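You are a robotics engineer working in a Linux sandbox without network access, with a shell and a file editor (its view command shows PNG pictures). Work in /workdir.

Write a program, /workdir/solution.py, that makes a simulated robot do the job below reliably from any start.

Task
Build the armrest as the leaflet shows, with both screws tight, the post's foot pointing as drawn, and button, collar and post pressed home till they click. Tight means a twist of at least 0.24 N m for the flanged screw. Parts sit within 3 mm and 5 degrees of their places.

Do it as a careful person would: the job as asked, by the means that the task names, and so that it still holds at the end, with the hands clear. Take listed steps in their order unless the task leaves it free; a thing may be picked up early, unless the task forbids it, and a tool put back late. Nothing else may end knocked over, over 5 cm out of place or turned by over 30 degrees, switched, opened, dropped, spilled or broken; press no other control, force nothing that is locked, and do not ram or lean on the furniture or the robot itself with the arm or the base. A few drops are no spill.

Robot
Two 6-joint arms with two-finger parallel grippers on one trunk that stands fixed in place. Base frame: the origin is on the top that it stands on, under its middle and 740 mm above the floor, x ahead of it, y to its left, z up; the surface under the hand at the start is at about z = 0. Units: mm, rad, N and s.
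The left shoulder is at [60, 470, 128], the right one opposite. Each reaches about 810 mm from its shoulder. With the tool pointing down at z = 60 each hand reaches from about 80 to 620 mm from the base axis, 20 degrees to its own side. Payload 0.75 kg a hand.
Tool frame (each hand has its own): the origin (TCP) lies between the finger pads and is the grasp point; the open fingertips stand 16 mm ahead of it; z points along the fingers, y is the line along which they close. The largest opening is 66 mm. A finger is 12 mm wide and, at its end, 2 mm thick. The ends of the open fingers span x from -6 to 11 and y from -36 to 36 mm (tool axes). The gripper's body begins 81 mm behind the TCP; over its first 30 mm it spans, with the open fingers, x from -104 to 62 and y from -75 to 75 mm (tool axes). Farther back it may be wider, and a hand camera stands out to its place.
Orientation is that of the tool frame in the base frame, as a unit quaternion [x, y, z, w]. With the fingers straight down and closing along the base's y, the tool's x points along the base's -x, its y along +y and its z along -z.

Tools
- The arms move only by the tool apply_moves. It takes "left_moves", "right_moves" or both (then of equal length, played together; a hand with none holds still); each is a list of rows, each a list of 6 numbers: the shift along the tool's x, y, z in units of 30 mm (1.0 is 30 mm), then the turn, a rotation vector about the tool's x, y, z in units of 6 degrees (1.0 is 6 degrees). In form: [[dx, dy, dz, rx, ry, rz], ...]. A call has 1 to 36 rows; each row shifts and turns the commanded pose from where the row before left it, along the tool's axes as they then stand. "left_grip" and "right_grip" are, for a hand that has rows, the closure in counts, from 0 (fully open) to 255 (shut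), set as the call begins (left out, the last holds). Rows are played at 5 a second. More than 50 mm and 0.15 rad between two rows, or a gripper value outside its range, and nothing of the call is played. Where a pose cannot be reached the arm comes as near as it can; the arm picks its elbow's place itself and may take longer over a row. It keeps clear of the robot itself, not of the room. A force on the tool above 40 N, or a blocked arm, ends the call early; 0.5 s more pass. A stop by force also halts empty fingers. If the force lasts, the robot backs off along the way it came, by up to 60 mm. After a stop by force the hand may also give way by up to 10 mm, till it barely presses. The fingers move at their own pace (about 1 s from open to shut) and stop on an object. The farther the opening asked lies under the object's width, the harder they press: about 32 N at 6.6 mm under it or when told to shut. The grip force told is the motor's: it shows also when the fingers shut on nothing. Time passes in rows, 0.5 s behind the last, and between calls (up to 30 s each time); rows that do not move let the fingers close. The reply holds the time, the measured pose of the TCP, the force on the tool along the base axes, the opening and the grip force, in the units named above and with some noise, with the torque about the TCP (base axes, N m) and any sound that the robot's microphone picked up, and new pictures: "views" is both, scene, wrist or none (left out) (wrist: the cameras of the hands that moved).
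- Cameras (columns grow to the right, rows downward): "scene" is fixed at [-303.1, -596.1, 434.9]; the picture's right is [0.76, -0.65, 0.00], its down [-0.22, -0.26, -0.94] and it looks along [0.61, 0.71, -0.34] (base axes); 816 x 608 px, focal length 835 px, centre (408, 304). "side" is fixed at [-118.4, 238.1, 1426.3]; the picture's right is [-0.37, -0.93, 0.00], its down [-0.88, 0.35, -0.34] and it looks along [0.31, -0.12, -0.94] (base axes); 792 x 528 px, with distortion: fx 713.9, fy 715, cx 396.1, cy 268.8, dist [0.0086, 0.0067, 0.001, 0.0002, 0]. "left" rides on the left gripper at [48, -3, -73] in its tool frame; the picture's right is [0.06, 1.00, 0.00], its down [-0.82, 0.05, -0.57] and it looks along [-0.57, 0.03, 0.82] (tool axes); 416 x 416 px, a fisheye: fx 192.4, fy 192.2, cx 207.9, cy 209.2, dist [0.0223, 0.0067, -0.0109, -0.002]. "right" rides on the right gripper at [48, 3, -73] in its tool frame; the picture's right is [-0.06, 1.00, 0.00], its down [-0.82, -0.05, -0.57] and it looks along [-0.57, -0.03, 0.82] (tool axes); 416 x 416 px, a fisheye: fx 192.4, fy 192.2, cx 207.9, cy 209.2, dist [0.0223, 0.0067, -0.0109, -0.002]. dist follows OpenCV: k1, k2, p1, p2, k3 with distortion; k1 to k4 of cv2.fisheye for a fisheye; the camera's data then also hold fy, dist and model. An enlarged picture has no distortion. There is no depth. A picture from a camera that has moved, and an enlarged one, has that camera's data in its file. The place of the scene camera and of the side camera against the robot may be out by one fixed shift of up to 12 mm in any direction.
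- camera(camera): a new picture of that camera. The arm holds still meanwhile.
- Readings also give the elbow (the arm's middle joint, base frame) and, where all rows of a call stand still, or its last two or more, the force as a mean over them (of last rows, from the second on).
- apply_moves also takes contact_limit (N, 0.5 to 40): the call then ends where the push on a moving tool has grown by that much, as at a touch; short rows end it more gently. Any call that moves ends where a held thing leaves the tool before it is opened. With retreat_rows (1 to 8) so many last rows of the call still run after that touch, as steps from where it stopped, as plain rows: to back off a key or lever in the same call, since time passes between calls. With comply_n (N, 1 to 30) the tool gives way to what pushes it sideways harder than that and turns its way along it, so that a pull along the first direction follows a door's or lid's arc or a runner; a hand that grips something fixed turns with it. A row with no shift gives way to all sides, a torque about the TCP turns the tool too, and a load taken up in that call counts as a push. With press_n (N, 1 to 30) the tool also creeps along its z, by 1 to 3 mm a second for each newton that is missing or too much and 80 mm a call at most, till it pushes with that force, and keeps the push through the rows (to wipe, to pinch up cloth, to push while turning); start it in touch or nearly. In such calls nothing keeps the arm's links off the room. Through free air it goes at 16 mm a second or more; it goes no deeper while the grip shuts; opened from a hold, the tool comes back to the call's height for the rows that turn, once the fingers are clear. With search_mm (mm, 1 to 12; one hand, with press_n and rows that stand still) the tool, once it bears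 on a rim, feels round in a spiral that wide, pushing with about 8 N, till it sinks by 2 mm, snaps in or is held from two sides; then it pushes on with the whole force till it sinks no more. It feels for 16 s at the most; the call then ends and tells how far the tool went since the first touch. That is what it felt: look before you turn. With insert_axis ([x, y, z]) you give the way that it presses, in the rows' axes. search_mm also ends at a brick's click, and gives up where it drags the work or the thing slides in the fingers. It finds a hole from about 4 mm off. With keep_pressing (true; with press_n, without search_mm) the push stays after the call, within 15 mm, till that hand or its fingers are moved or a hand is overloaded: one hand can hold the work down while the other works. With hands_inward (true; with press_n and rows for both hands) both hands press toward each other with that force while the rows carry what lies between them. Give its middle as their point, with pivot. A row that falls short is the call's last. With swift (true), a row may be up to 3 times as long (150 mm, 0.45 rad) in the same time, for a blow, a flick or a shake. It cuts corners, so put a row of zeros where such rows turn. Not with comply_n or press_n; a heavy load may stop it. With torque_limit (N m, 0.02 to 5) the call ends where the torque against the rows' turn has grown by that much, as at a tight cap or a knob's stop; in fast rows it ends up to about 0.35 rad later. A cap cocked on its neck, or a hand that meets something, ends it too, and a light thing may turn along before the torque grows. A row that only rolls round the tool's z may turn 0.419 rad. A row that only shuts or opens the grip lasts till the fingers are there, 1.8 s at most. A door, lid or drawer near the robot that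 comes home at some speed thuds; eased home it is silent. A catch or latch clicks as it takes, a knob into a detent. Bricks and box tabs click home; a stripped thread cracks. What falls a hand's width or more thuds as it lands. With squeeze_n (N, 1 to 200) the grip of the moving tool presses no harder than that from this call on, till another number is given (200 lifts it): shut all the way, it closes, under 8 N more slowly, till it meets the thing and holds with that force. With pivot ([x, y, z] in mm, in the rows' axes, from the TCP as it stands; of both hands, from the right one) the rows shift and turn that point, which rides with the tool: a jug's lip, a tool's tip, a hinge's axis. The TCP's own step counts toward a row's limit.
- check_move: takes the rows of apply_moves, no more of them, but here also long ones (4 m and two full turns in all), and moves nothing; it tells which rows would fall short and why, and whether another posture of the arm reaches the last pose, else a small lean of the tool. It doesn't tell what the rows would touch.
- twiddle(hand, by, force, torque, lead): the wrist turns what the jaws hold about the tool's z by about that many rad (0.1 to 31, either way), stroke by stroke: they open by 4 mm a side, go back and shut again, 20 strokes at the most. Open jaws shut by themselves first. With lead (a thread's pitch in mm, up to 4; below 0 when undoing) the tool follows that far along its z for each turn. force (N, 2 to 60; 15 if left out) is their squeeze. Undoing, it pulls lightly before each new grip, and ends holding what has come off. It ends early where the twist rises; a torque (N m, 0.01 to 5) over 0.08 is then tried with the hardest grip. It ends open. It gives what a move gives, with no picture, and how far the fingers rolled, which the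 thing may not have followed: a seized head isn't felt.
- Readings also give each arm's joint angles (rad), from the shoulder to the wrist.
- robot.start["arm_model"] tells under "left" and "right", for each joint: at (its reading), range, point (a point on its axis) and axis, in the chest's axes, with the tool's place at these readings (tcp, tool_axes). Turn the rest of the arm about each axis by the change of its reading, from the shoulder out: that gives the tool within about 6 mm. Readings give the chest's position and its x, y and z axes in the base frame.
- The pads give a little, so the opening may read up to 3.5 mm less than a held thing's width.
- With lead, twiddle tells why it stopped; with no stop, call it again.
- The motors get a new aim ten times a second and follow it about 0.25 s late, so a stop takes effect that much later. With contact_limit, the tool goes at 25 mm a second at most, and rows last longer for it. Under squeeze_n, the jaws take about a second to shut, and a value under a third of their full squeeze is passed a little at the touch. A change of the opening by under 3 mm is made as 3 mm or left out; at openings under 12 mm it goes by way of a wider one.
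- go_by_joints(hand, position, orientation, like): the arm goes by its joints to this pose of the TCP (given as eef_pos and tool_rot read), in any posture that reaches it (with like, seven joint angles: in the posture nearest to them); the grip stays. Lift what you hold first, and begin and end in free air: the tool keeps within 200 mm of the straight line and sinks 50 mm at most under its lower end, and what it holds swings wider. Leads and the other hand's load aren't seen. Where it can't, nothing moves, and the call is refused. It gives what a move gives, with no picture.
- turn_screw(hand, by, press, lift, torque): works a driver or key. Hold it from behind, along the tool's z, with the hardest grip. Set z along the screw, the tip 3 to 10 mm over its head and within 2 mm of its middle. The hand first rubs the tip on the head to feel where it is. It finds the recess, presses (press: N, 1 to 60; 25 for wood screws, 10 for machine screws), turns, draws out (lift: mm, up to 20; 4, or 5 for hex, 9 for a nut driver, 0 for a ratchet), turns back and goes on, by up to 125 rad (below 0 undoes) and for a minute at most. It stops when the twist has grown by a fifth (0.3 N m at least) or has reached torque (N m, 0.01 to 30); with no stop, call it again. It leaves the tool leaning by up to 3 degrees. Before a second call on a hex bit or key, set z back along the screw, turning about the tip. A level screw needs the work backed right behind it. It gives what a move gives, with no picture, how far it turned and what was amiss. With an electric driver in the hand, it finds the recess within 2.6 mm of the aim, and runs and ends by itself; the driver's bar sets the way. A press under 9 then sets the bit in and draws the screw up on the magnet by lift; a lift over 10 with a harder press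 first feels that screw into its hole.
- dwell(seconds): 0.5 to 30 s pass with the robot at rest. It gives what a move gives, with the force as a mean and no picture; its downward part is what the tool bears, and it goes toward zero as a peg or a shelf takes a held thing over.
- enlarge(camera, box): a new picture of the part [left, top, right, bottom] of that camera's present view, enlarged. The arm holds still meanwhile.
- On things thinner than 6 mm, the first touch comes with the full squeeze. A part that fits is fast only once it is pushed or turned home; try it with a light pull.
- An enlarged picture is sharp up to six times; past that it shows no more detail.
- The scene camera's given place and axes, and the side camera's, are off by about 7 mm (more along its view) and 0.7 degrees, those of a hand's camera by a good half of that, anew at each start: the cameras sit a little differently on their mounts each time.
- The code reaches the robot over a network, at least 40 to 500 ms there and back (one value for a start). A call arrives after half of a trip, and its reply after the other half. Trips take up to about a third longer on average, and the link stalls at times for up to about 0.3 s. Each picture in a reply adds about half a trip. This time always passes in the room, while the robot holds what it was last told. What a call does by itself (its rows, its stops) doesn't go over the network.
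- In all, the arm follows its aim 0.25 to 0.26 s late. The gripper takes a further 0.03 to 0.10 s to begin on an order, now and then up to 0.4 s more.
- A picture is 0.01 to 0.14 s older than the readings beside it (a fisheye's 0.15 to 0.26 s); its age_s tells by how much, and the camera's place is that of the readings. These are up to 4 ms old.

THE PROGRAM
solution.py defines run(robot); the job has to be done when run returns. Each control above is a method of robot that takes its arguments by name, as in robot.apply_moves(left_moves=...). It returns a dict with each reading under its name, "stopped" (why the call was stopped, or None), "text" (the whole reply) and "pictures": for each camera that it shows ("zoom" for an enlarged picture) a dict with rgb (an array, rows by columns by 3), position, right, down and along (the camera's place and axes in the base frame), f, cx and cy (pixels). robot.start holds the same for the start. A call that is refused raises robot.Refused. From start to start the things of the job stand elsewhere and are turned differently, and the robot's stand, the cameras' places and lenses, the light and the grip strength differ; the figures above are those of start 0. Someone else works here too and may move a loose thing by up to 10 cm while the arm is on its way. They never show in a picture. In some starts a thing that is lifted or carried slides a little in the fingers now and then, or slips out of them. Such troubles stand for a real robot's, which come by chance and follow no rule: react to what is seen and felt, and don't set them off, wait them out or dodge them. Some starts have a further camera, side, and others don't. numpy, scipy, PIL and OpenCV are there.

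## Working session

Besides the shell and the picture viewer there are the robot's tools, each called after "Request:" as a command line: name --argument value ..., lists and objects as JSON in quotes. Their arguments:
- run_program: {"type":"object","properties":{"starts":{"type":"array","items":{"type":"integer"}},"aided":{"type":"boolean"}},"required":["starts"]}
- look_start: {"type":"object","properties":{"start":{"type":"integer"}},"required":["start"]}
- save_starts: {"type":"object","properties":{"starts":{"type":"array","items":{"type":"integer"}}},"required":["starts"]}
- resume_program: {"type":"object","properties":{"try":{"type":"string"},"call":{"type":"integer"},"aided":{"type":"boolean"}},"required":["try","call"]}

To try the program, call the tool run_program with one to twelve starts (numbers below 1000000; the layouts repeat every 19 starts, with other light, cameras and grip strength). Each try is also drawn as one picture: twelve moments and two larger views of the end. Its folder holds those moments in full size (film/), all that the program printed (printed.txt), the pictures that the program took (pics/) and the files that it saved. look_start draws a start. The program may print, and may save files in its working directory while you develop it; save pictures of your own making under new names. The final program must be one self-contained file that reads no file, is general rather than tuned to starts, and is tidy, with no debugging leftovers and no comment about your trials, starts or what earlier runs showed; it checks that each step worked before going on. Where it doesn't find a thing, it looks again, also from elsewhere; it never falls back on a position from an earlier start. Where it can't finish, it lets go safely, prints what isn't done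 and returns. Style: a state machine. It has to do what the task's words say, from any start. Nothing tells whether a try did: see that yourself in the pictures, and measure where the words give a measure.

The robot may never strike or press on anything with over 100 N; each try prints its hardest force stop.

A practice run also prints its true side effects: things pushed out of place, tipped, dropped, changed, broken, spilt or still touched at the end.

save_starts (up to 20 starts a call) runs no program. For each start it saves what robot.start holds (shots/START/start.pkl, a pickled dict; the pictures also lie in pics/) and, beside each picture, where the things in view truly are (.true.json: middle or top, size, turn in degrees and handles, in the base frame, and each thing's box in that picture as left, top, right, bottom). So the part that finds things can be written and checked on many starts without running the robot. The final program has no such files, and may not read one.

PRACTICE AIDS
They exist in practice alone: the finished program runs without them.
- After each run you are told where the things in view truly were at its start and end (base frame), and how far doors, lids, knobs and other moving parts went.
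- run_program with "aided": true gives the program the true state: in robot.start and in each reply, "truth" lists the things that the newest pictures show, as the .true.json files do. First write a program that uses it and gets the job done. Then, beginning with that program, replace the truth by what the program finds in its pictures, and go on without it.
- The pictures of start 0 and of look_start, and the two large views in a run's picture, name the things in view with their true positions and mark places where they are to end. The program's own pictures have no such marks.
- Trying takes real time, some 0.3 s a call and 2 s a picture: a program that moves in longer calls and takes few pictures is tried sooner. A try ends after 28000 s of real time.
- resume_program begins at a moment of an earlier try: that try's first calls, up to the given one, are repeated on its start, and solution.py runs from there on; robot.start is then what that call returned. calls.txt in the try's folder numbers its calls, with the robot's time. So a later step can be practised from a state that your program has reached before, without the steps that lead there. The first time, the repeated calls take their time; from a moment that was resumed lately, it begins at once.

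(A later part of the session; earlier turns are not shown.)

View /workdir/tmp/m1.png

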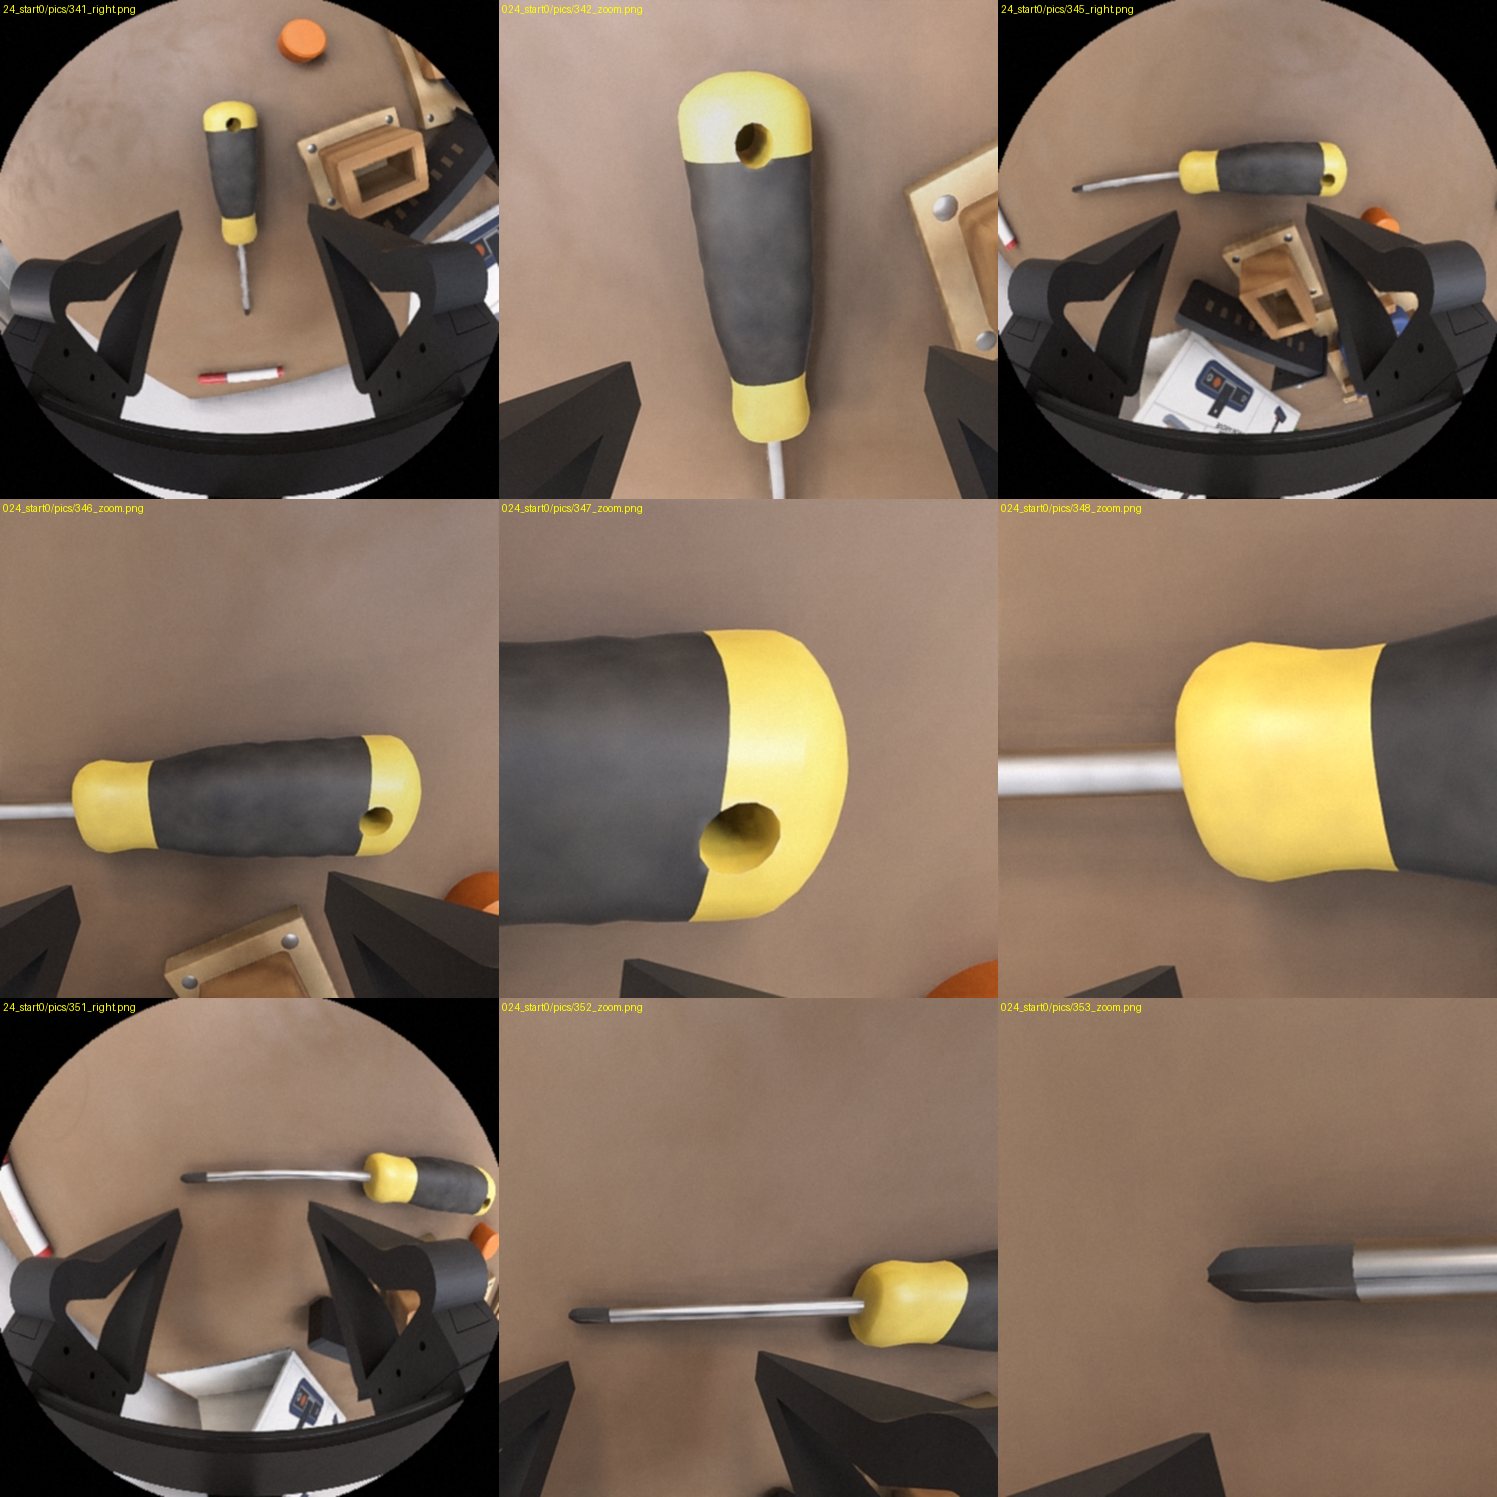

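```bash
cd /workdir; wc -l dev/*.py; ls; ls runs | tail -30
```

```text
   64 dev/aid.py
   40 dev/ba2.py
   45 dev/basic.py
   10 dev/fake.py
   66 dev/m_cell.py
  101 dev/m_geom.py
  333 dev/m_hand.py
   77 dev/m_kin.py
   66 dev/m_parts.py
  181 dev/m_plan.py
  175 dev/m_shapes.py
  118 dev/m_skill.py
  324 dev/m_vision.py
   31 dev/mover.py
   73 dev/param.py
   23 dev/trace.py
   36 dev/util.py
 1763 total
dev
pics
runs
shots
solution.py
start0
tmp
tools_montage.py
002_start7
003_start7
004_start0
004_start14
005_start14
005_start9
006_start5
007_start14
007_start9
008_start0
008_start9
009_start0
009_start9
010_start0
011_start0
012_start0
013_start0
014_start0
015_start0
016_start0
017_start0
018_start0
019_start0
020_start0
021_start0
022_start0
023_start0
024_start0
```

```bash
cd /workdir/dev; cat m_geom.py m_vision.py
```

```text
import functools
import math
import time

import cv2
import numpy as np
from scipy import ndimage, optimize
from scipy.spatial.transform import Rotation

# ---------------------------------------------------------------------------
# Poses: 4 x 4 matrices, millimetres
# ---------------------------------------------------------------------------
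EX, EY, EZ = np.eye(3)
DOWN = np.diag([-1.0, 1.0, -1.0])


def vec(*values):
    return np.array(values, float)


def unit(v):
    v = np.asarray(v, float)
    return v / (np.linalg.norm(v, axis=-1, keepdims=True) + 1e-12)


def rot(rotvec):
    return cv2.Rodrigues(np.asarray(rotvec, float))[0]


def rotvec(R):
    return Rotation.from_matrix(R).as_rotvec()


def about(axis, degrees):
    return rot(unit(axis) * math.radians(degrees))


def pose(p=(0, 0, 0), R=None):
    T = np.eye(4)
    T[:3, 3] = p
    if R is not None:
        T[:3, :3] = R
    return T


def inv(T):
    return pose(-T[:3, :3].T @ T[:3, 3], T[:3, :3].T)


def apply(T, points):
    return np.asarray(points, float) @ T[:3, :3].T + T[:3, 3]


def shifted(T, shift):
    return pose(T[:3, 3] + shift, T[:3, :3])


def nudged(T, twist):
    """T shifted by twist[:3] and turned about its own origin by twist[3:], in the outer axes."""
    return pose(T[:3, 3] + twist[:3], rot(twist[3:]) @ T[:3, :3])


def gap(A, B):
    """The twist that nudges B onto A."""
    return np.r_[A[:3, 3] - B[:3, 3], rotvec(A[:3, :3] @ B[:3, :3].T)]


def apart(A, B):
    """Distance (mm) and angle (degrees) between two poses."""
    d = gap(A, B)
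    return np.linalg.norm(d[:3]), math.degrees(np.linalg.norm(d[3:]))


def angle(a, b):
    return math.degrees(math.acos(np.clip(unit(a) @ unit(b), -1, 1)))


def turn_onto(a, b):
    """The smallest rotation that takes direction a to direction b."""
    axis = np.cross(a, b)
    if np.linalg.norm(axis) < 1e-9:
        axis = np.cross(a, EX if abs(unit(a)[0]) < 0.9 else EY)
    return about(axis, angle(a, b))


def frame(z, y):
    """Axes with this z and with y as near to the given one as can be."""
    z = unit(z)
    x = unit(np.cross(y, z))
    return np.c_[x, np.cross(z, x), z]


def heading(v):
    return math.degrees(math.atan2(v[1], v[0]))


def cross(a, b):
    """np.cross for rows of vectors, without its overhead."""
    return np.stack([a[..., 1] * b[..., 2] - a[..., 2] * b[..., 1],
                     a[..., 2] * b[..., 0] - a[..., 0] * b[..., 2],
                     a[..., 0] * b[..., 1] - a[..., 1] * b[..., 0]], -1)
from m_geom import *


# ---------------------------------------------------------------------------
# Pictures, shapes and fitting a shape's edges to pictures
# ---------------------------------------------------------------------------
class View:
    """A picture and its camera. `told` is the camera's pose as given, `T` the best estimate."""

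    def __init__(self, picture):
        self.rgb = np.ascontiguousarray(picture["rgb"])
        self.height, self.width = self.rgb.shape[:2]
        axes = np.c_[picture["right"], picture["down"], picture["along"]]
        self.told = pose(picture["position"], Rotation.from_matrix(axes).as_matrix())
        self.T = self.told.copy()
        self.f = float(picture["f"])
        self.focal = vec(self.f, picture.get("fy", self.f))
        self.centre = vec(picture["cx"], picture["cy"]) - 0.5
        self.model = picture.get("model")
        self.dist = picture.get("dist")
        self.smooth = cv2.GaussianBlur(self.rgb.astype(np.float32), (0, 0), 0.7)
        self.valid = np.ones((self.height, self.width), np.uint8)
        self._edge_maps = {}
        if self.model == "fisheye":
            rows, cols = np.mgrid[:self.height, :self.width]
            radius = np.hypot(cols - self.centre[0], rows - self.centre[1])
            self.valid[radius > 0.505 * self.width] = 0

    def bend(self, theta):
        k, t2 = self.dist, theta * theta
        return theta * (1 + t2 * (k[0] + t2 * (k[1] + t2 * (k[2] + t2 * k[3]))))

    def project(self, points):
        """Pixels of points; those behind the camera land far outside."""
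        X = (np.asarray(points, float) - self.T[:3, 3]) @ self.T[:3, :3]
        if self.model == "fisheye":
            r = np.hypot(X[..., 0], X[..., 1]) + 1e-9
            theta = np.arctan2(r, X[..., 2])
            xy = X[..., :2] * (np.where(theta < 1.35, self.bend(theta), 10 * theta) / r)[..., None]
        else:
            xy = X[..., :2] / np.maximum(X[..., 2:], 1e-3)
            if self.model == "radial":
                k1, k2, p1, p2, k3 = self.dist
                x, y = xy[..., 0], xy[..., 1]
                r2 = np.minimum(x * x + y * y, 2.0)
                scale = 1 + r2 * (k1 + r2 * (k2 + r2 * k3))
                xy = np.stack([x * scale + 2 * p1 * x * y + p2 * (r2 + 2 * x * x),
                               y * scale + p1 * (r2 + 2 * y * y) + 2 * p2 * x * y], -1)
        return xy * self.focal + self.centre

    def rays(self, pixels):
        """Unit directions of pixels."""
        xy = (np.asarray(pixels, float) - self.centre) / self.focal
        if self.model == "fisheye":
            r = np.linalg.norm(xy, axis=-1, keepdims=True) + 1e-9
            theta = np.minimum(r, 1.35)
            for _ in range(5):
                theta = np.minimum(theta + r - self.bend(theta), 1.35)
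            X = np.concatenate([xy / r * np.sin(theta), np.cos(theta)], -1)
        else:
            X = unit(np.concatenate([xy, np.ones_like(xy[..., :1])], -1))
        return X @ self.T[:3, :3].T

    def on_plane(self, pixels, height):
        d = self.rays(pixels)
        return self.T[:3, 3] + d * ((height - self.T[2, 3]) / np.minimum(d[..., 2:], -1e-3))

    def edge_maps(self, blur):
        """How much the picture looks like an edge, for each of eight directions of the normal."""
        if blur not in self._edge_maps:
            gx, gy = (cv2.Sobel(self.smooth, cv2.CV_32F, *d) / 8 for d in ((1, 0), (0, 1)))
            xx, xy, yy = (gx * gx).sum(2), (gx * gy).sum(2), (gy * gy).sum(2)
            floor = (3.0 + 0.02 * self.smooth.mean(2)) ** 2
            maps = []
            for a in np.arange(8) * math.pi / 8:
                c, s = math.cos(a), math.sin(a)
                across = c * c * xx + 2 * c * s * xy + s * s * yy
                m = (np.maximum(2 * across - xx - yy, 0) / (xx + yy + floor)) ** 2 * self.valid
                m = cv2.GaussianBlur(m.astype(np.float32), (0, 0), blur)
                maps.append(m - cv2.blur(m, (int(8 * blur) | 1,) * 2) * 0.6)
            self._edge_maps[blur] = np.array(maps)
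        return self._edge_maps[blur]

    def shows(self, pixels, margin=2):
        u, v = pixels[..., 0], pixels[..., 1]
        inside = (u >= margin) & (v >= margin) & (u <= self.width - 1 - margin) & (v <= self.height - 1 - margin)
        return inside & (self.valid[np.clip(v, 0, self.height - 1).astype(int), np.clip(u, 0, self.width - 1).astype(int)] > 0)


def sample(image, pixels):
    """Bilinear values of an image at a 2-d array of pixels."""
    return cv2.remap(image, np.clip(pixels, -1e4, 1e4).astype(np.float32), None, cv2.INTER_LINEAR,
                     borderMode=cv2.BORDER_REPLICATE)


class Shape:
    """A rigid thing: points along its edges, and the boxes and cylinders that it fills."""

    def __init__(self, step=2.0):
        self.step = step
        self.rows = np.zeros((0, 13))      # point, tangent, the two faces' normals, weight
        self.limbs = []                    # upright cylinder walls: x, y, radius, z0, z1, weight
        self.boxes = []                    # middle, half sizes
        self.drums = []                    # x, y, radius, z0, z1

    def add(self, points, tangents, n1, n2, weight):
        parts = [np.broadcast_to(np.asarray(a, float), points.shape) for a in (points, tangents, n1, n2)]
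        self.rows = np.r_[self.rows, np.c_[np.hstack(parts), np.full(len(points), weight)]]

    def line(self, a, b, n1, n2, trim=0.0, weight=1.0):
        a, b = vec(*a), vec(*b)
        length, t = np.linalg.norm(b - a), unit(b - a)
        count = max(1, round((length - 2 * trim) / self.step))
        along = trim + (np.arange(count) + 0.5) / count * (length - 2 * trim)
        self.add(a + along[:, None] * t, t, n1, n2, weight)

    def ring(self, x, y, z, radius, up=1, out=1, weight=1.0, lean=0.0):
        """A level circle between a flat face (up or down) and a wall that faces out or in."""
        count = max(20, round(2 * math.pi * radius / self.step))
        a = (np.arange(count) + 0.5) * 2 * math.pi / count
        radial = np.c_[np.cos(a), np.sin(a), 0 * a]
        self.add(vec(x, y, z) + radius * radial, cross(EZ, radial), unit(up * EZ + lean * out * radial), out * radial, weight)

    def rectangle(self, x, y, z, a, b, up=1, out=1, trim=0.0, weight=1.0):
        """A level rectangle of half sizes a and b between a flat face and walls."""
        for s in (1, -1):
            self.line((x - a, y + s * b, z), (x + a, y + s * b, z), up * EZ, out * s * EY, trim, weight)
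            self.line((x + s * a, y - b, z), (x + s * a, y + b, z), up * EZ, out * s * EX, trim, weight)

    def solid(self, x, y, z0, z1, a, b):
        self.boxes.append((vec(x, y, (z0 + z1) / 2), vec(a, b, (z1 - z0) / 2)))

    def block(self, x, y, z0, z1, a, b, trim=0.0, weight=1.0, foot=True, inset=0.0):
        self.solid(x, y, z0, z1, a, b)
        self.rectangle(x, y, z1, a, b, 1, 1, trim, weight)
        if foot:
            self.rectangle(x, y, z0, a, b, -1, 1, trim, weight)
        for s in (1, -1):
            for t in (1, -1):
                cx, cy = x + s * (a - inset), y + t * (b - inset)
                self.line((cx, cy, z0), (cx, cy, z1), s * EX, t * EY, 0.5, weight)

    def drum(self, x, y, z0, z1, radius, weight=1.0):
        self.drums.append(vec(x, y, radius, z0, z1))
        if weight:
            self.limbs.append((x, y, radius, z0, z1, weight))

    def edges(self, eye):
        """Points, tangents, outward directions and weights of the edges that face the eye."""
        P, n1, n2 = self.rows[:, :3], self.rows[:, 6:9], self.rows[:, 9:12]
        sight = unit(eye - P)
        keep = np.maximum((sight * n1).sum(1), (sight * n2).sum(1)) > 0.06
        out = [np.c_[self.rows[keep, :6], (n1 + n2)[keep], self.rows[keep, 12]]]
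        for x, y, radius, z0, z1, weight in self.limbs:
            far = math.hypot(eye[0] - x, eye[1] - y)
            if far > 1.5 * radius:
                count = max(3, round((z1 - z0) / self.step))
                z = z0 + (np.arange(count) + 0.5) / count * (z1 - z0)
                for side in (1, -1):
                    a = math.atan2(eye[1] - y, eye[0] - x) + side * math.acos(radius / far)
                    c, s = math.cos(a), math.sin(a)
                    rows = np.tile(vec(x + radius * c, y + radius * s, 0, 0, 0, 1, c, s, 0, weight), (count, 1))
                    rows[:, 2] = z
                    out.append(rows)
        out = np.vstack(out)
        return out[:, :3], out[:, 3:6], out[:, 6:9], out[:, 9]

    def hides(self, eye, points, grow=-0.4):
        """Which points the shape hides from the eye (all in its own frame)."""
        d = points - eye
        d = np.where(np.abs(d) < 1e-9, 1e-9, d)
        hidden = np.zeros(len(points), bool)
        for middle, half in self.boxes:
            half = np.maximum(half + grow, 0.05)
            t0, t1 = (middle - half - eye) / d, (middle + half - eye) / d
            near, far = np.minimum(t0, t1).max(1), np.maximum(t0, t1).min(1)
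            hidden |= (near < far) & (near < 1) & (far > 0)
        for x, y, radius, z0, z1 in self.drums:
            o = eye[:2] - (x, y)
            a, b = (d[:, :2] ** 2).sum(1), d[:, :2] @ o
            root = b * b - a * (o @ o - (radius + grow) ** 2)
            s = np.sqrt(np.maximum(root, 0))
            t0, t1 = (z0 - grow - eye[2]) / d[:, 2], (z1 + grow - eye[2]) / d[:, 2]
            near, far = np.maximum((-b - s) / a, np.minimum(t0, t1)), np.minimum((-b + s) / a, np.maximum(t0, t1))
            hidden |= (root > 0) & (near < far) & (near < 1) & (far > 0)
        return hidden


def seen_edges(view, shape, T, others=(), margin=2):
    """The shape's edge points that the view shows, as points, tangents, outward directions, weights."""
    eye = view.T[:3, 3]
    own_eye = apply(inv(T), eye)
    P, tangent, outward, weight = shape.edges(own_eye)
    keep = view.shows(view.project(apply(T, P)), margin)
    keep[keep] = ~shape.hides(own_eye, P[keep] + 0.5 * outward[keep])
    for other, place, grow in others:
        back = inv(place)
        keep[keep] = ~other.hides(apply(back, eye), apply(back @ T, P[keep]), grow)
    return P[keep], tangent[keep], outward[keep], weight[keep]


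def edge_normals(view, P, tangent, outward):
    """Pixels of edge points and the unit normals of the edges there."""
    u = view.project(P)
    t = unit(view.project(P + 0.1 * tangent) - u)
    n = np.c_[t[:, 1], -t[:, 0]]
    flip = ((view.project(P + 0.1 * outward) - u) * n).sum(1) < 0
    n[flip] *= -1
    return u, n


def edge_steps(view, u, n, reach, count=4):
    """The strongest colour steps along the normals, as offsets (px) and strengths."""
    offsets = np.arange(-math.ceil(reach) - 2, math.ceil(reach) + 3, 1.0)
    line = u[:, None] + offsets[None, :, None] * n[:, None]
    t = np.c_[-n[:, 1], n[:, 0]][:, None]
    profile = sum(sample(view.smooth, line + s * t) for s in (-1.2, 0, 1.2)) / 3
    step = np.linalg.norm(profile[:, 2:] - profile[:, :-2], axis=2) / (2 + 0.012 * profile[:, 1:-1].mean(2))
    a, b, c = step[:, :-2], step[:, 1:-1], step[:, 2:]
    peak = (b >= a) & (b > c) & (b > 1.6) & view.shows(line[:, 2:-2], 1)
    where = offsets[2:-2] + 0.5 * (a - c) / np.minimum(a - 2 * b + c, -1e-6)
    strength = np.where(peak, b, 0)
    order = np.argsort(-strength, 1)[:, :count]
    strength = np.take_along_axis(strength, order, 1)
    return np.where(strength > 0, np.take_along_axis(where, order, 1), 1e3), strength


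class Fit:
    """A fitted pose with its covariance, the share of edges that were found, and their number."""

    def __init__(self, T, cov=None, share=0.0, count=0, rms=9.0):
        self.T, self.share, self.count, self.rms = T, share, count, rms
        self.cov = np.eye(6) * 1e4 if cov is None else cov

    @property
    def p(self):
        return self.T[:3, 3]


def spread(shift, turn, axes=None):
    """Information matrix for standard deviations in mm and degrees along the given axes."""
    axes = np.eye(3) if axes is None else axes
    info = np.zeros((6, 6))
    info[:3, :3] = axes @ np.diag(1 / (np.ones(3) * shift) ** 2) @ axes.T
    info[3:, 3:] = axes @ np.diag(1 / np.radians(np.ones(3) * turn) ** 2) @ axes.T
    return info


def pixel_jacobian(view, P, origin):
    """Change of the pixels of points per twist about the origin: N x 2 x 6."""
    u = view.project(P)
    J = np.stack([(view.project(P + 0.01 * e) - u) / 0.01 for e in np.eye(3)], -1)
    return np.concatenate([J, cross((P - origin)[:, None], J)], -1)


def fit_shape(views, shape, start, prior, others=(), reach=(8, 4, 2.5), centre=None):
    """Moves a shape from its start pose till its edges lie on the pictures' edges.

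    `prior` is the information matrix of the pose about `centre` (by default the start)."""
    centre = start if centre is None else centre
    T, result = start.copy(), Fit(start)
    for radius in reach:
        data = []
        for view in views:
            P, tangent, outward, weight = seen_edges(view, shape, T, others)
            if len(P):
                u, n = edge_normals(view, apply(T, P), tangent @ T[:3, :3].T, outward @ T[:3, :3].T)
                data.append((view, P, u, n, weight) + edge_steps(view, u, n, radius))
        if not data:
            return Fit(start)
        for scale in np.geomspace(radius, max(0.35 * radius, 1.1), 4):
            H, g = prior.copy(), prior @ gap(centre, T)
            residuals, weights = [], []
            for view, P, u, n, weight, offset, strength in data:
                W = apply(T, P)
                r = offset - ((view.project(W) - u) * n).sum(1)[:, None]
                trust = strength / (strength + 8)
                best = np.argmax(trust * np.exp(-0.5 * (r / scale) ** 2) - 1e-9 * np.abs(r), 1)[:, None]
                r, trust = np.take_along_axis(r, best, 1)[:, 0], np.take_along_axis(trust, best, 1)[:, 0]
                w = weight * trust * np.clip(1 - (r / (1.5 * scale)) ** 2, 0, 1) ** 2
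                w = w * min(1.0, 120 / len(P)) / (0.45 * scale) ** 2
                J = np.einsum("ni,nij->nj", n, pixel_jacobian(view, W, T[:3, 3]))
                H += (J.T * w) @ J
                g += (J.T * w) @ np.where(w > 0, r, 0)
                residuals.append(r)
                weights.append(weight)
            T = nudged(T, np.linalg.solve(H, g))
        r, w = np.concatenate(residuals), np.concatenate(weights)
        good = np.abs(r) < 1.2
        result = Fit(T, np.linalg.inv(H), (w * good).sum() / w.sum(), int(good.sum()),
                     float(np.sqrt(np.mean(r[good] ** 2))) if good.any() else 9.0)
    return result


def shift_scores(view, u, n, weight, reach, blur=1.5):
    """Mean edge likeness of edge points for every shift of the picture within the reach."""
    maps = np.pad(view.edge_maps(blur), ((0, 0), (reach, reach + 1), (reach, reach + 1)))
    bins = np.round(np.arctan2(n[:, 1], n[:, 0]) / (math.pi / 8)).astype(int) % 8
    size = 2 * reach + 1
    score = np.zeros((size, size), np.float32)
    for (col, row), k, w in zip(np.round(u).astype(int), bins, weight):
        score += w * maps[k, row:row + size, col:col + size]
    return score / max(weight.sum(), 1e-9)


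def search_shape(view, shape, T, reach, others=(), turns=(0,), axis=None, blur=1.5, limit=500):
    """Coarse search: swings the shape round the camera and turns it about an axis through it."""
    eye, best = view.T[:3, 3], (-1.0, T)
    P, tangent, outward, weight = seen_edges(view, shape, T, others)
    if len(P) < 8:
        return best
    every = len(P) // limit + 1
    P, tangent, outward, weight = P[::every], tangent[::every], outward[::every], weight[::every]
    middle = apply(T, P).mean(0)
    for degrees in turns:
        turned = pose(middle, about(middle - eye if axis is None else axis, degrees)) @ pose(-middle) @ T
        u, n = edge_normals(view, apply(turned, P), tangent @ turned[:3, :3].T, outward @ turned[:3, :3].T)
        keep = view.shows(u, 0)
        score = shift_scores(view, u[keep], n[keep], weight[keep], reach, blur) * keep.mean()
        row, col = np.unravel_index(np.argmax(score), score.shape)
        if score[row, col] > best[0]:
            moved = view.rays(view.project(middle) + (col - reach, row - reach))
            best = (float(score[row, col]), pose(eye, turn_onto(middle - eye, moved)) @ pose(-eye) @ turned)
    return best
```

```bash
cd /workdir/dev; cat m_kin.py m_shapes.py m_parts.py
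```

```text
from m_geom import *


# ---------------------------------------------------------------------------
# Kinematics of one arm: waist, shoulder, elbow, forearm roll, wrist pitch, wrist roll
# ---------------------------------------------------------------------------
def rot_y(a):
    c, s = math.cos(a), math.sin(a)
    return np.array([[c, 0, s], [0, 1, 0], [-s, 0, c]])


def rot_z(a):
    c, s = math.cos(a), math.sin(a)
    return np.array([[c, -s, 0], [s, c, 0], [0, 0, 1]])


def wrapped(a):
    return (a + math.pi) % (2 * math.pi) - math.pi


class Chain:
    """Joint angles are kept right-handed about the links, whichever way the motors count."""
    JOINTS = [0, 1, 3, 4, 5, 6]

    def __init__(self, model, chest):
        points = np.array(model["point"])
        mirror = np.sign(model["axis"][0][2])
        self.signs = vec(mirror, 1, 1, mirror, 1, mirror)
        self.limits = np.sort(np.array(model["range"])[self.JOINTS] * self.signs[:, None], 1)
        self.shoulder = points[1] + chest
        upper = points[3] - points[1]
        self.upper = np.linalg.norm(upper)
        self.fore = np.linalg.norm(points[5] - points[3])
        self.hand = np.linalg.norm(model["tcp"] - points[5])
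        self.crank = math.atan2(math.hypot(upper[0], upper[1]), upper[2]) - model["at"][1]

    def links(self, q):
        """Elbow, wrist, the axes of all joints and the tool's pose."""
        base = rot_z(q[0])
        elbow = self.shoulder + self.upper * (base @ rot_y(q[1] + self.crank))[:, 2]
        fore = base @ rot_y(q[1] + q[2])
        wrist = elbow + self.fore * fore[:, 2]
        rolled = fore @ rot_z(q[3])
        R = rolled @ rot_y(q[4]) @ rot_z(q[5])
        axes = np.array([EZ, base[:, 1], base[:, 1], fore[:, 2], rolled[:, 1], R[:, 2]])
        return elbow, wrist, axes, pose(wrist + self.hand * R[:, 2], R)

    def forward(self, q):
        return self.links(q)[3]

    def jacobian(self, q):
        elbow, wrist, axes, T = self.links(q)
        levers = T[:3, 3] - np.array([self.shoulder, self.shoulder, elbow, wrist, wrist, wrist])
        return np.c_[cross(axes, levers), axes].T

    def solutions(self, T, margin=0.0):
        """The elbow-up joint angles that give this pose."""
        d = T[:3, 3] - self.hand * T[:3, 2] - self.shoulder
        level, far = math.hypot(d[0], d[1]), np.linalg.norm(d)
        if not 120 < far < self.upper + self.fore - 0.5:
            return []
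        line = math.atan2(level, d[2])
        lift = math.acos((self.upper ** 2 + far ** 2 - self.fore ** 2) / (2 * self.upper * far))
        drop = math.acos((self.fore ** 2 + far ** 2 - self.upper ** 2) / (2 * self.fore * far))
        waist, shoulder = math.atan2(d[1], d[0]), line - lift - self.crank
        M = (rot_z(waist) @ rot_y(line + drop)).T @ T[:3, :3]
        pitch = math.acos(np.clip(M[2, 2], -1, 1))
        found = []
        for s in (1, -1):
            q = vec(waist, shoulder, line + drop - shoulder, math.atan2(s * M[1, 2], s * M[0, 2]),
                    s * pitch, math.atan2(s * M[2, 1], -s * M[2, 0]))
            if np.all(q > self.limits[:, 0] + margin) and np.all(q < self.limits[:, 1] - margin):
                found.append(q)
        return found

    def inverse(self, T, near, margin=0.0):
        return min(self.solutions(T, margin), key=lambda q: np.abs(q - near).sum(), default=None)
from m_vision import *


# ---------------------------------------------------------------------------
# What things look like. A part's frame has z = 0 at its underside as the leaflet draws it.
# The jig's frame lies on the bench under the pad's middle, its y along the pad.
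# ---------------------------------------------------------------------------
STUD, STUD_TOP, PAD_TOP = 85.0, 50.0, 38.0
RACK, RACK_TOP, RACK_PITCH = (-125.0, -30.0), 18.0, 45.0
HOLDER, HOLDER_TOP = (70.0, -210.0), 50.0
BOSS, BOSS_TOP, FLANGE_TOP, TOWER_TOP = 53.0, 24.0, 8.0, 100.0


def add_board(shape, x, y, a, b):
    """A wooden board, screwed down at its corners."""
    shape.solid(x, y, 0, 11.8, a, b)
    shape.rectangle(x, y, 11.6, a - 0.1, b - 0.1, trim=2)
    shape.rectangle(x, y, 0.2, a, b, up=-1, trim=2, weight=0.3)
    for s in (1, -1):
        for t in (1, -1):
            shape.ring(x + s * (a - 8), y + t * (b - 8), 12.1, 3.35, weight=0.6)


def add_stud(shape, x, y):
    shape.drum(x, y, PAD_TOP, STUD_TOP - 1.5, 6.35)
    shape.ring(x, y, STUD_TOP - 1.5, 6.35, lean=1)
    shape.ring(x, y, PAD_TOP, 6.35, up=-1, weight=0.5)
    shape.ring(x, y, STUD_TOP - 0.9, 3.0, out=-1)


def jig_shape():
    shape = Shape(3.0)
    add_board(shape, 0, 0, 65, 145)
    add_board(shape, *RACK, 20, 75)
    add_board(shape, *HOLDER, 30, 40)
    for s in (1, -1):
        for t in (1, -1):
            shape.block(s * 50.3, t * 70, 12, 27.8, 6.6, 14.7, trim=2, weight=0.7)
        shape.block(0, s * 128.1, 12, 27.8, 24.8, 6.9, trim=2, weight=0.7)
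        add_stud(shape, 0, s * STUD)
    shape.solid(0, 0, 12, PAD_TOP, 42.5, 120)
    shape.block(*RACK, 12, RACK_TOP, 12, 62, trim=2, weight=0.7)
    for k, radius in ((1, 3.15), (0, 3.15), (-1, 6.05)):
        shape.ring(RACK[0], RACK[1] + k * RACK_PITCH, RACK_TOP, radius, out=-1)
    shape.block(*HOLDER, 12, HOLDER_TOP, 19.9, 29.9, trim=3, inset=0.8, weight=0.7)
    shape.solid(-10, 205, 0, 21.5, 90, 16)
    return shape


def plate_shape():
    shape = Shape(2.0)
    shape.block(0, 0, 0, 4, 102, 24, trim=1)
    for s in (1, -1):
        shape.ring(s * STUD, 0, 4, 7.05, out=-1, weight=2)
    return shape


def sleeve_shape():
    shape = Shape(1.5)
    shape.block(0, 0, 0, FLANGE_TOP, 100, 21, trim=1)
    for s in (1, -1):
        shape.ring(s * STUD, 0, FLANGE_TOP, 7.05, out=-1, weight=2)
    shape.block(0, 0, FLANGE_TOP, TOWER_TOP, 25.6, 15.6, trim=2, inset=0.65, foot=False)
    shape.rectangle(0, 0, TOWER_TOP - 1.2, 20.6, 10.6, out=-1, weight=0.5)
    shape.drum(BOSS, 0, FLANGE_TOP, BOSS_TOP, 10)
    shape.ring(BOSS, 0, BOSS_TOP, 10)
    shape.ring(BOSS, 0, BOSS_TOP - 1, 6.2, out=-1)
    return shape


def screw_shape():
    shape = Shape(0.8)
    shape.drum(0, 0, 0, 12, 2.85, weight=0.5)
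    shape.ring(0, 0, 0.3, 2.7, up=-1, weight=0.5)
    shape.drum(0, 0, 12, 13, 10, weight=0)
    shape.ring(0, 0, 12.5, 10, lean=0.2)
    shape.ring(0, 0, 12.3, 10, up=-1, weight=0.3)
    shape.drum(0, 0, 13, 16, 5.4, weight=0.3)
    shape.ring(0, 0, 13, 5.4, up=-1, weight=0.3)
    shape.ring(0, 0, 16, 5.4, lean=1, weight=0.3)
    return shape


def spring_shape():
    shape = Shape(0.8)
    shape.drum(0, 0, 0, 26, 5.4)
    shape.ring(0, 0, 25.5, 5.4)
    shape.ring(0, 0, 0.5, 5.4, up=-1)
    return shape


def button_shape():
    shape = Shape(1.0)
    shape.drum(0, 0, 0, 20.5, 13.5)
    shape.ring(0, 0, 0, 13.5, up=-1)
    shape.ring(0, 0, 20.5, 13.5, lean=1)
    shape.ring(0, 0, 22, 12, weight=0.5)
    return shape


def collar_shape():
    shape = Shape(1.2)
    shape.block(0, 0, 0, 17, 29.2, 19.2, trim=3, inset=0.85)
    shape.rectangle(0, 0, 17, 22.6, 12.6, out=-1, weight=0.5)
    shape.rectangle(0, 0, 15, 20.5, 10.4, out=-1, weight=0.5)
    shape.boxes = []
    shape.solid(0, 0, 0, 14.5, 29.2, 19.2)
    return shape


def post_shape():
    shape = Shape(2.0)
    shape.block(0, 0, 2, 150, 20, 10, trim=2, foot=True)
    shape.block(0, 36.5, 150, 155, 24, 48.5, trim=1)
    return shape


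def leaflet_shape():
    """The stand's sheet leans back toward +x from its front edge, which runs along y."""
    shape = Shape(6.0)
    shape.line((0, -210, 0.5), (0, 210, 0.5), -EX, EZ, weight=2)
    for s in (1, -1):
        shape.line((0, s * 210, 1), (140, s * 210, 265), -EX, s * EY)
    for k in range(8):
        shape.solid((17.5 * k + 195) / 2, 0, 0, 33.2 * (k + 1), (195 - 17.5 * k) / 2, 210)
    return shape


def pole_shape():
    shape = Shape()
    shape.drum(0, 0, 0, 130, 60, weight=0)
    shape.drum(-30, 0, 0, 900, 60, weight=0)
    return shape


def wall_shape():
    """The walls of the corner that the bench stands in, in the jig's frame."""
    shape = Shape()
    shape.solid(0, 712, 0, 2000, 2000, 100)
    shape.solid(490, 0, 0, 2000, 100, 2000)
    return shape


TIP = vec(3.4, 0, 16)       # the middle of the fingertips' ends in the tool's frame


def finger_shape(opening):
    """The edges of both fingertips as their own camera sees them, in the tool's frame."""
    shape = Shape(1.5)
    for s in (1, -1):
        corners = TIP + (FINGER_OUTLINE + (0, opening / 2, 0)) * (1, s, 1)
        shape.line(corners[1], corners[1] + (7, s * 16.43, -36), -EZ, EX, trim=1.5)
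        shape.line(corners[-1], corners[-2], -EZ, EX, trim=1.5)
        shape.line(corners[0], corners[-1], -EZ, EX, trim=1, weight=2)
    return shape


FINGER_OUTLINE = np.array([(5.14, 0, 0), (5.14, 1.54, 0), (16, 26, -55), (22, 26, -57), (25, 30, -64), (24, 31, -72),
                           (16, 34, -78), (16, 34, -92), (-22, 7, -92), (-37, 7, -70), (-21.7, 4.7, -46), (-5.14, 0, 0)])


@functools.cache
def hand_balls(opening):
    """Balls (x, y, z, radius) that fill the fingers and the gripper, in the tool's frame."""
    balls = []
    for height in (0.5, 4, 8, 13, 19, 26, 35, 46, 58, 72, 86):
        back = min(height, 62)
        inner, outer = 0.1 * back, 1.54 + 0.45 * back
        near, far, radius = 5.14 + 0.2 * back + 8 * (height > 50), -5.14 - 0.4 * back, 0.5 + 0.08 * back
        for x in (near - radius, (near + far) / 2, far + radius):
            for y in (inner + radius, outer - radius):
                balls += [(TIP[0] + x, s * (opening / 2 + y), TIP[2] - height, radius) for s in (1, -1)]
    balls += [(x, y, -96, 17) for x in (-24, 0, 24) for y in (-60, -30, 0, 30, 60)]
    balls += [(53, 0, -80, 15), (-55, 0, -130, 22), (-85, 0, -128, 30), (0, 0, -135, 32), (0, 0, -170, 32), (0, 0, -200, 34)]
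    return np.array(balls)
from m_shapes import *


# ---------------------------------------------------------------------------
# The parts: how each can be held, and how it can rest on the bench
# ---------------------------------------------------------------------------
class Grasp:
    """The tool's pose in a part's frame, with the width that the fingers close on."""

    def __init__(self, point, axes, width, bite, tilt, cost, aside):
        self.point, self.width, self.tilt, self.cost = vec(*point), width, tilt, cost
        self.tool = pose(self.point - axes @ vec(aside, 0, TIP[2] - bite), axes)


def pinches(point, width, bite, tilts, across=(EY, -EY), toward=-EZ, cost=0.0, aside=TIP[0]):
    """Grasps whose fingertips pass a point by `bite`, coming along `toward` or tilted from it."""
    return [Grasp(point, frame(about(y, tilt) @ toward, y), width, bite, tilt, cost, aside) for y in across for tilt in tilts]


class Kind:
    def __init__(self, name, shape, grasps=(), rests=(), turns=1, reversible=False):
        self.name, self.shape, self.grasps, self.round = name, shape, grasps, turns > 2
        points = shape.rows[:, :3] if len(shape.rows) else np.zeros((1, 3))
        self.points = points[::len(points) // 120 + 1]
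        self.middle = (points.min(0) + points.max(0)) / 2
        self.radius = np.linalg.norm(points - self.middle, axis=1).max()
        self.twins = [pose(R=about(EZ, 360 * k / turns)) for k in range(turns)]
        if reversible:
            self.twins += [pose(2 * self.middle[2] * EZ, about(EX, 180)) @ twin for twin in self.twins]
        self.rests = []
        for R in rests:
            self.rests.append(pose(vec(*-(R @ self.middle)[:2], -(points @ R[2]).min()), R))


class Thing:
    def __init__(self, kind, T=None):
        self.kind, self.T = kind, T
        self.fitted = False         # whether it is part of the armrest by now

    @property
    def middle(self):
        return apply(self.T, self.kind.middle)


def tipped(*degrees, axis=EX):
    return [about(axis, d) for d in degrees]


STEEP = (0, 10, -10, 20, -20, 32, -32, 45, -45, 60, -60)
PLATE = Kind("plate", plate_shape(), pinches((0, 0, 2), 48, 3, STEEP[:7], (EY,)), tipped(0), 2, True)
SLEEVE = Kind("sleeve", sleeve_shape(), pinches((0, 0, 70), 31.2, 4, STEEP), tipped(0, 96, -96))
SCREW = Kind("screw", screw_shape(), pinches((0, 0, 12.6), 20, 4.5, STEEP + (80, -80, 100, -100, 120, -120, 145, -145, 180), (EY,)),
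             tipped(0, 58, 180, 142), 24)
SCREW_UPRIGHT = pinches((0, 0, 12.6), 20, 3, (0,), (EY,), aside=1.0)
SPRING = Kind("spring", spring_shape(), pinches((0, 0, 18), 11, 2.5, STEEP + (75, -75, 90, -90), (EY,)), tipped(0, 90), 24, True)
BUTTON = Kind("button", button_shape(), pinches((0, 0, 12), 27, 4, STEEP + (90, -90, 120, -120, 150, -150), (EY,)),
              tipped(0, 180, 90), 24)
COLLAR = Kind("collar", collar_shape(),
              pinches((0, 0, 9), 38.4, 4, STEEP + (90, -90, 120, -120, 150, -150), (EY,))
              + pinches((0, 0, 9), 58.4, 4, STEEP + (90, -90, 120, -120, 150, -150), (EX,), cost=2),
              tipped(0, 180, 90) + tipped(90, axis=EY), 2)
POST = Kind("post", post_shape(),
            [g for z in (80, 100) for side in (EX, -EX) for g in pinches((0, 0, z), 20, 6, STEEP[:9], toward=side)],
            tipped(88.5, -88.5, axis=EY) + tipped(90, 180))
LEAFLET = Kind("leaflet", leaflet_shape())
POLE = Kind("pole", pole_shape())
```

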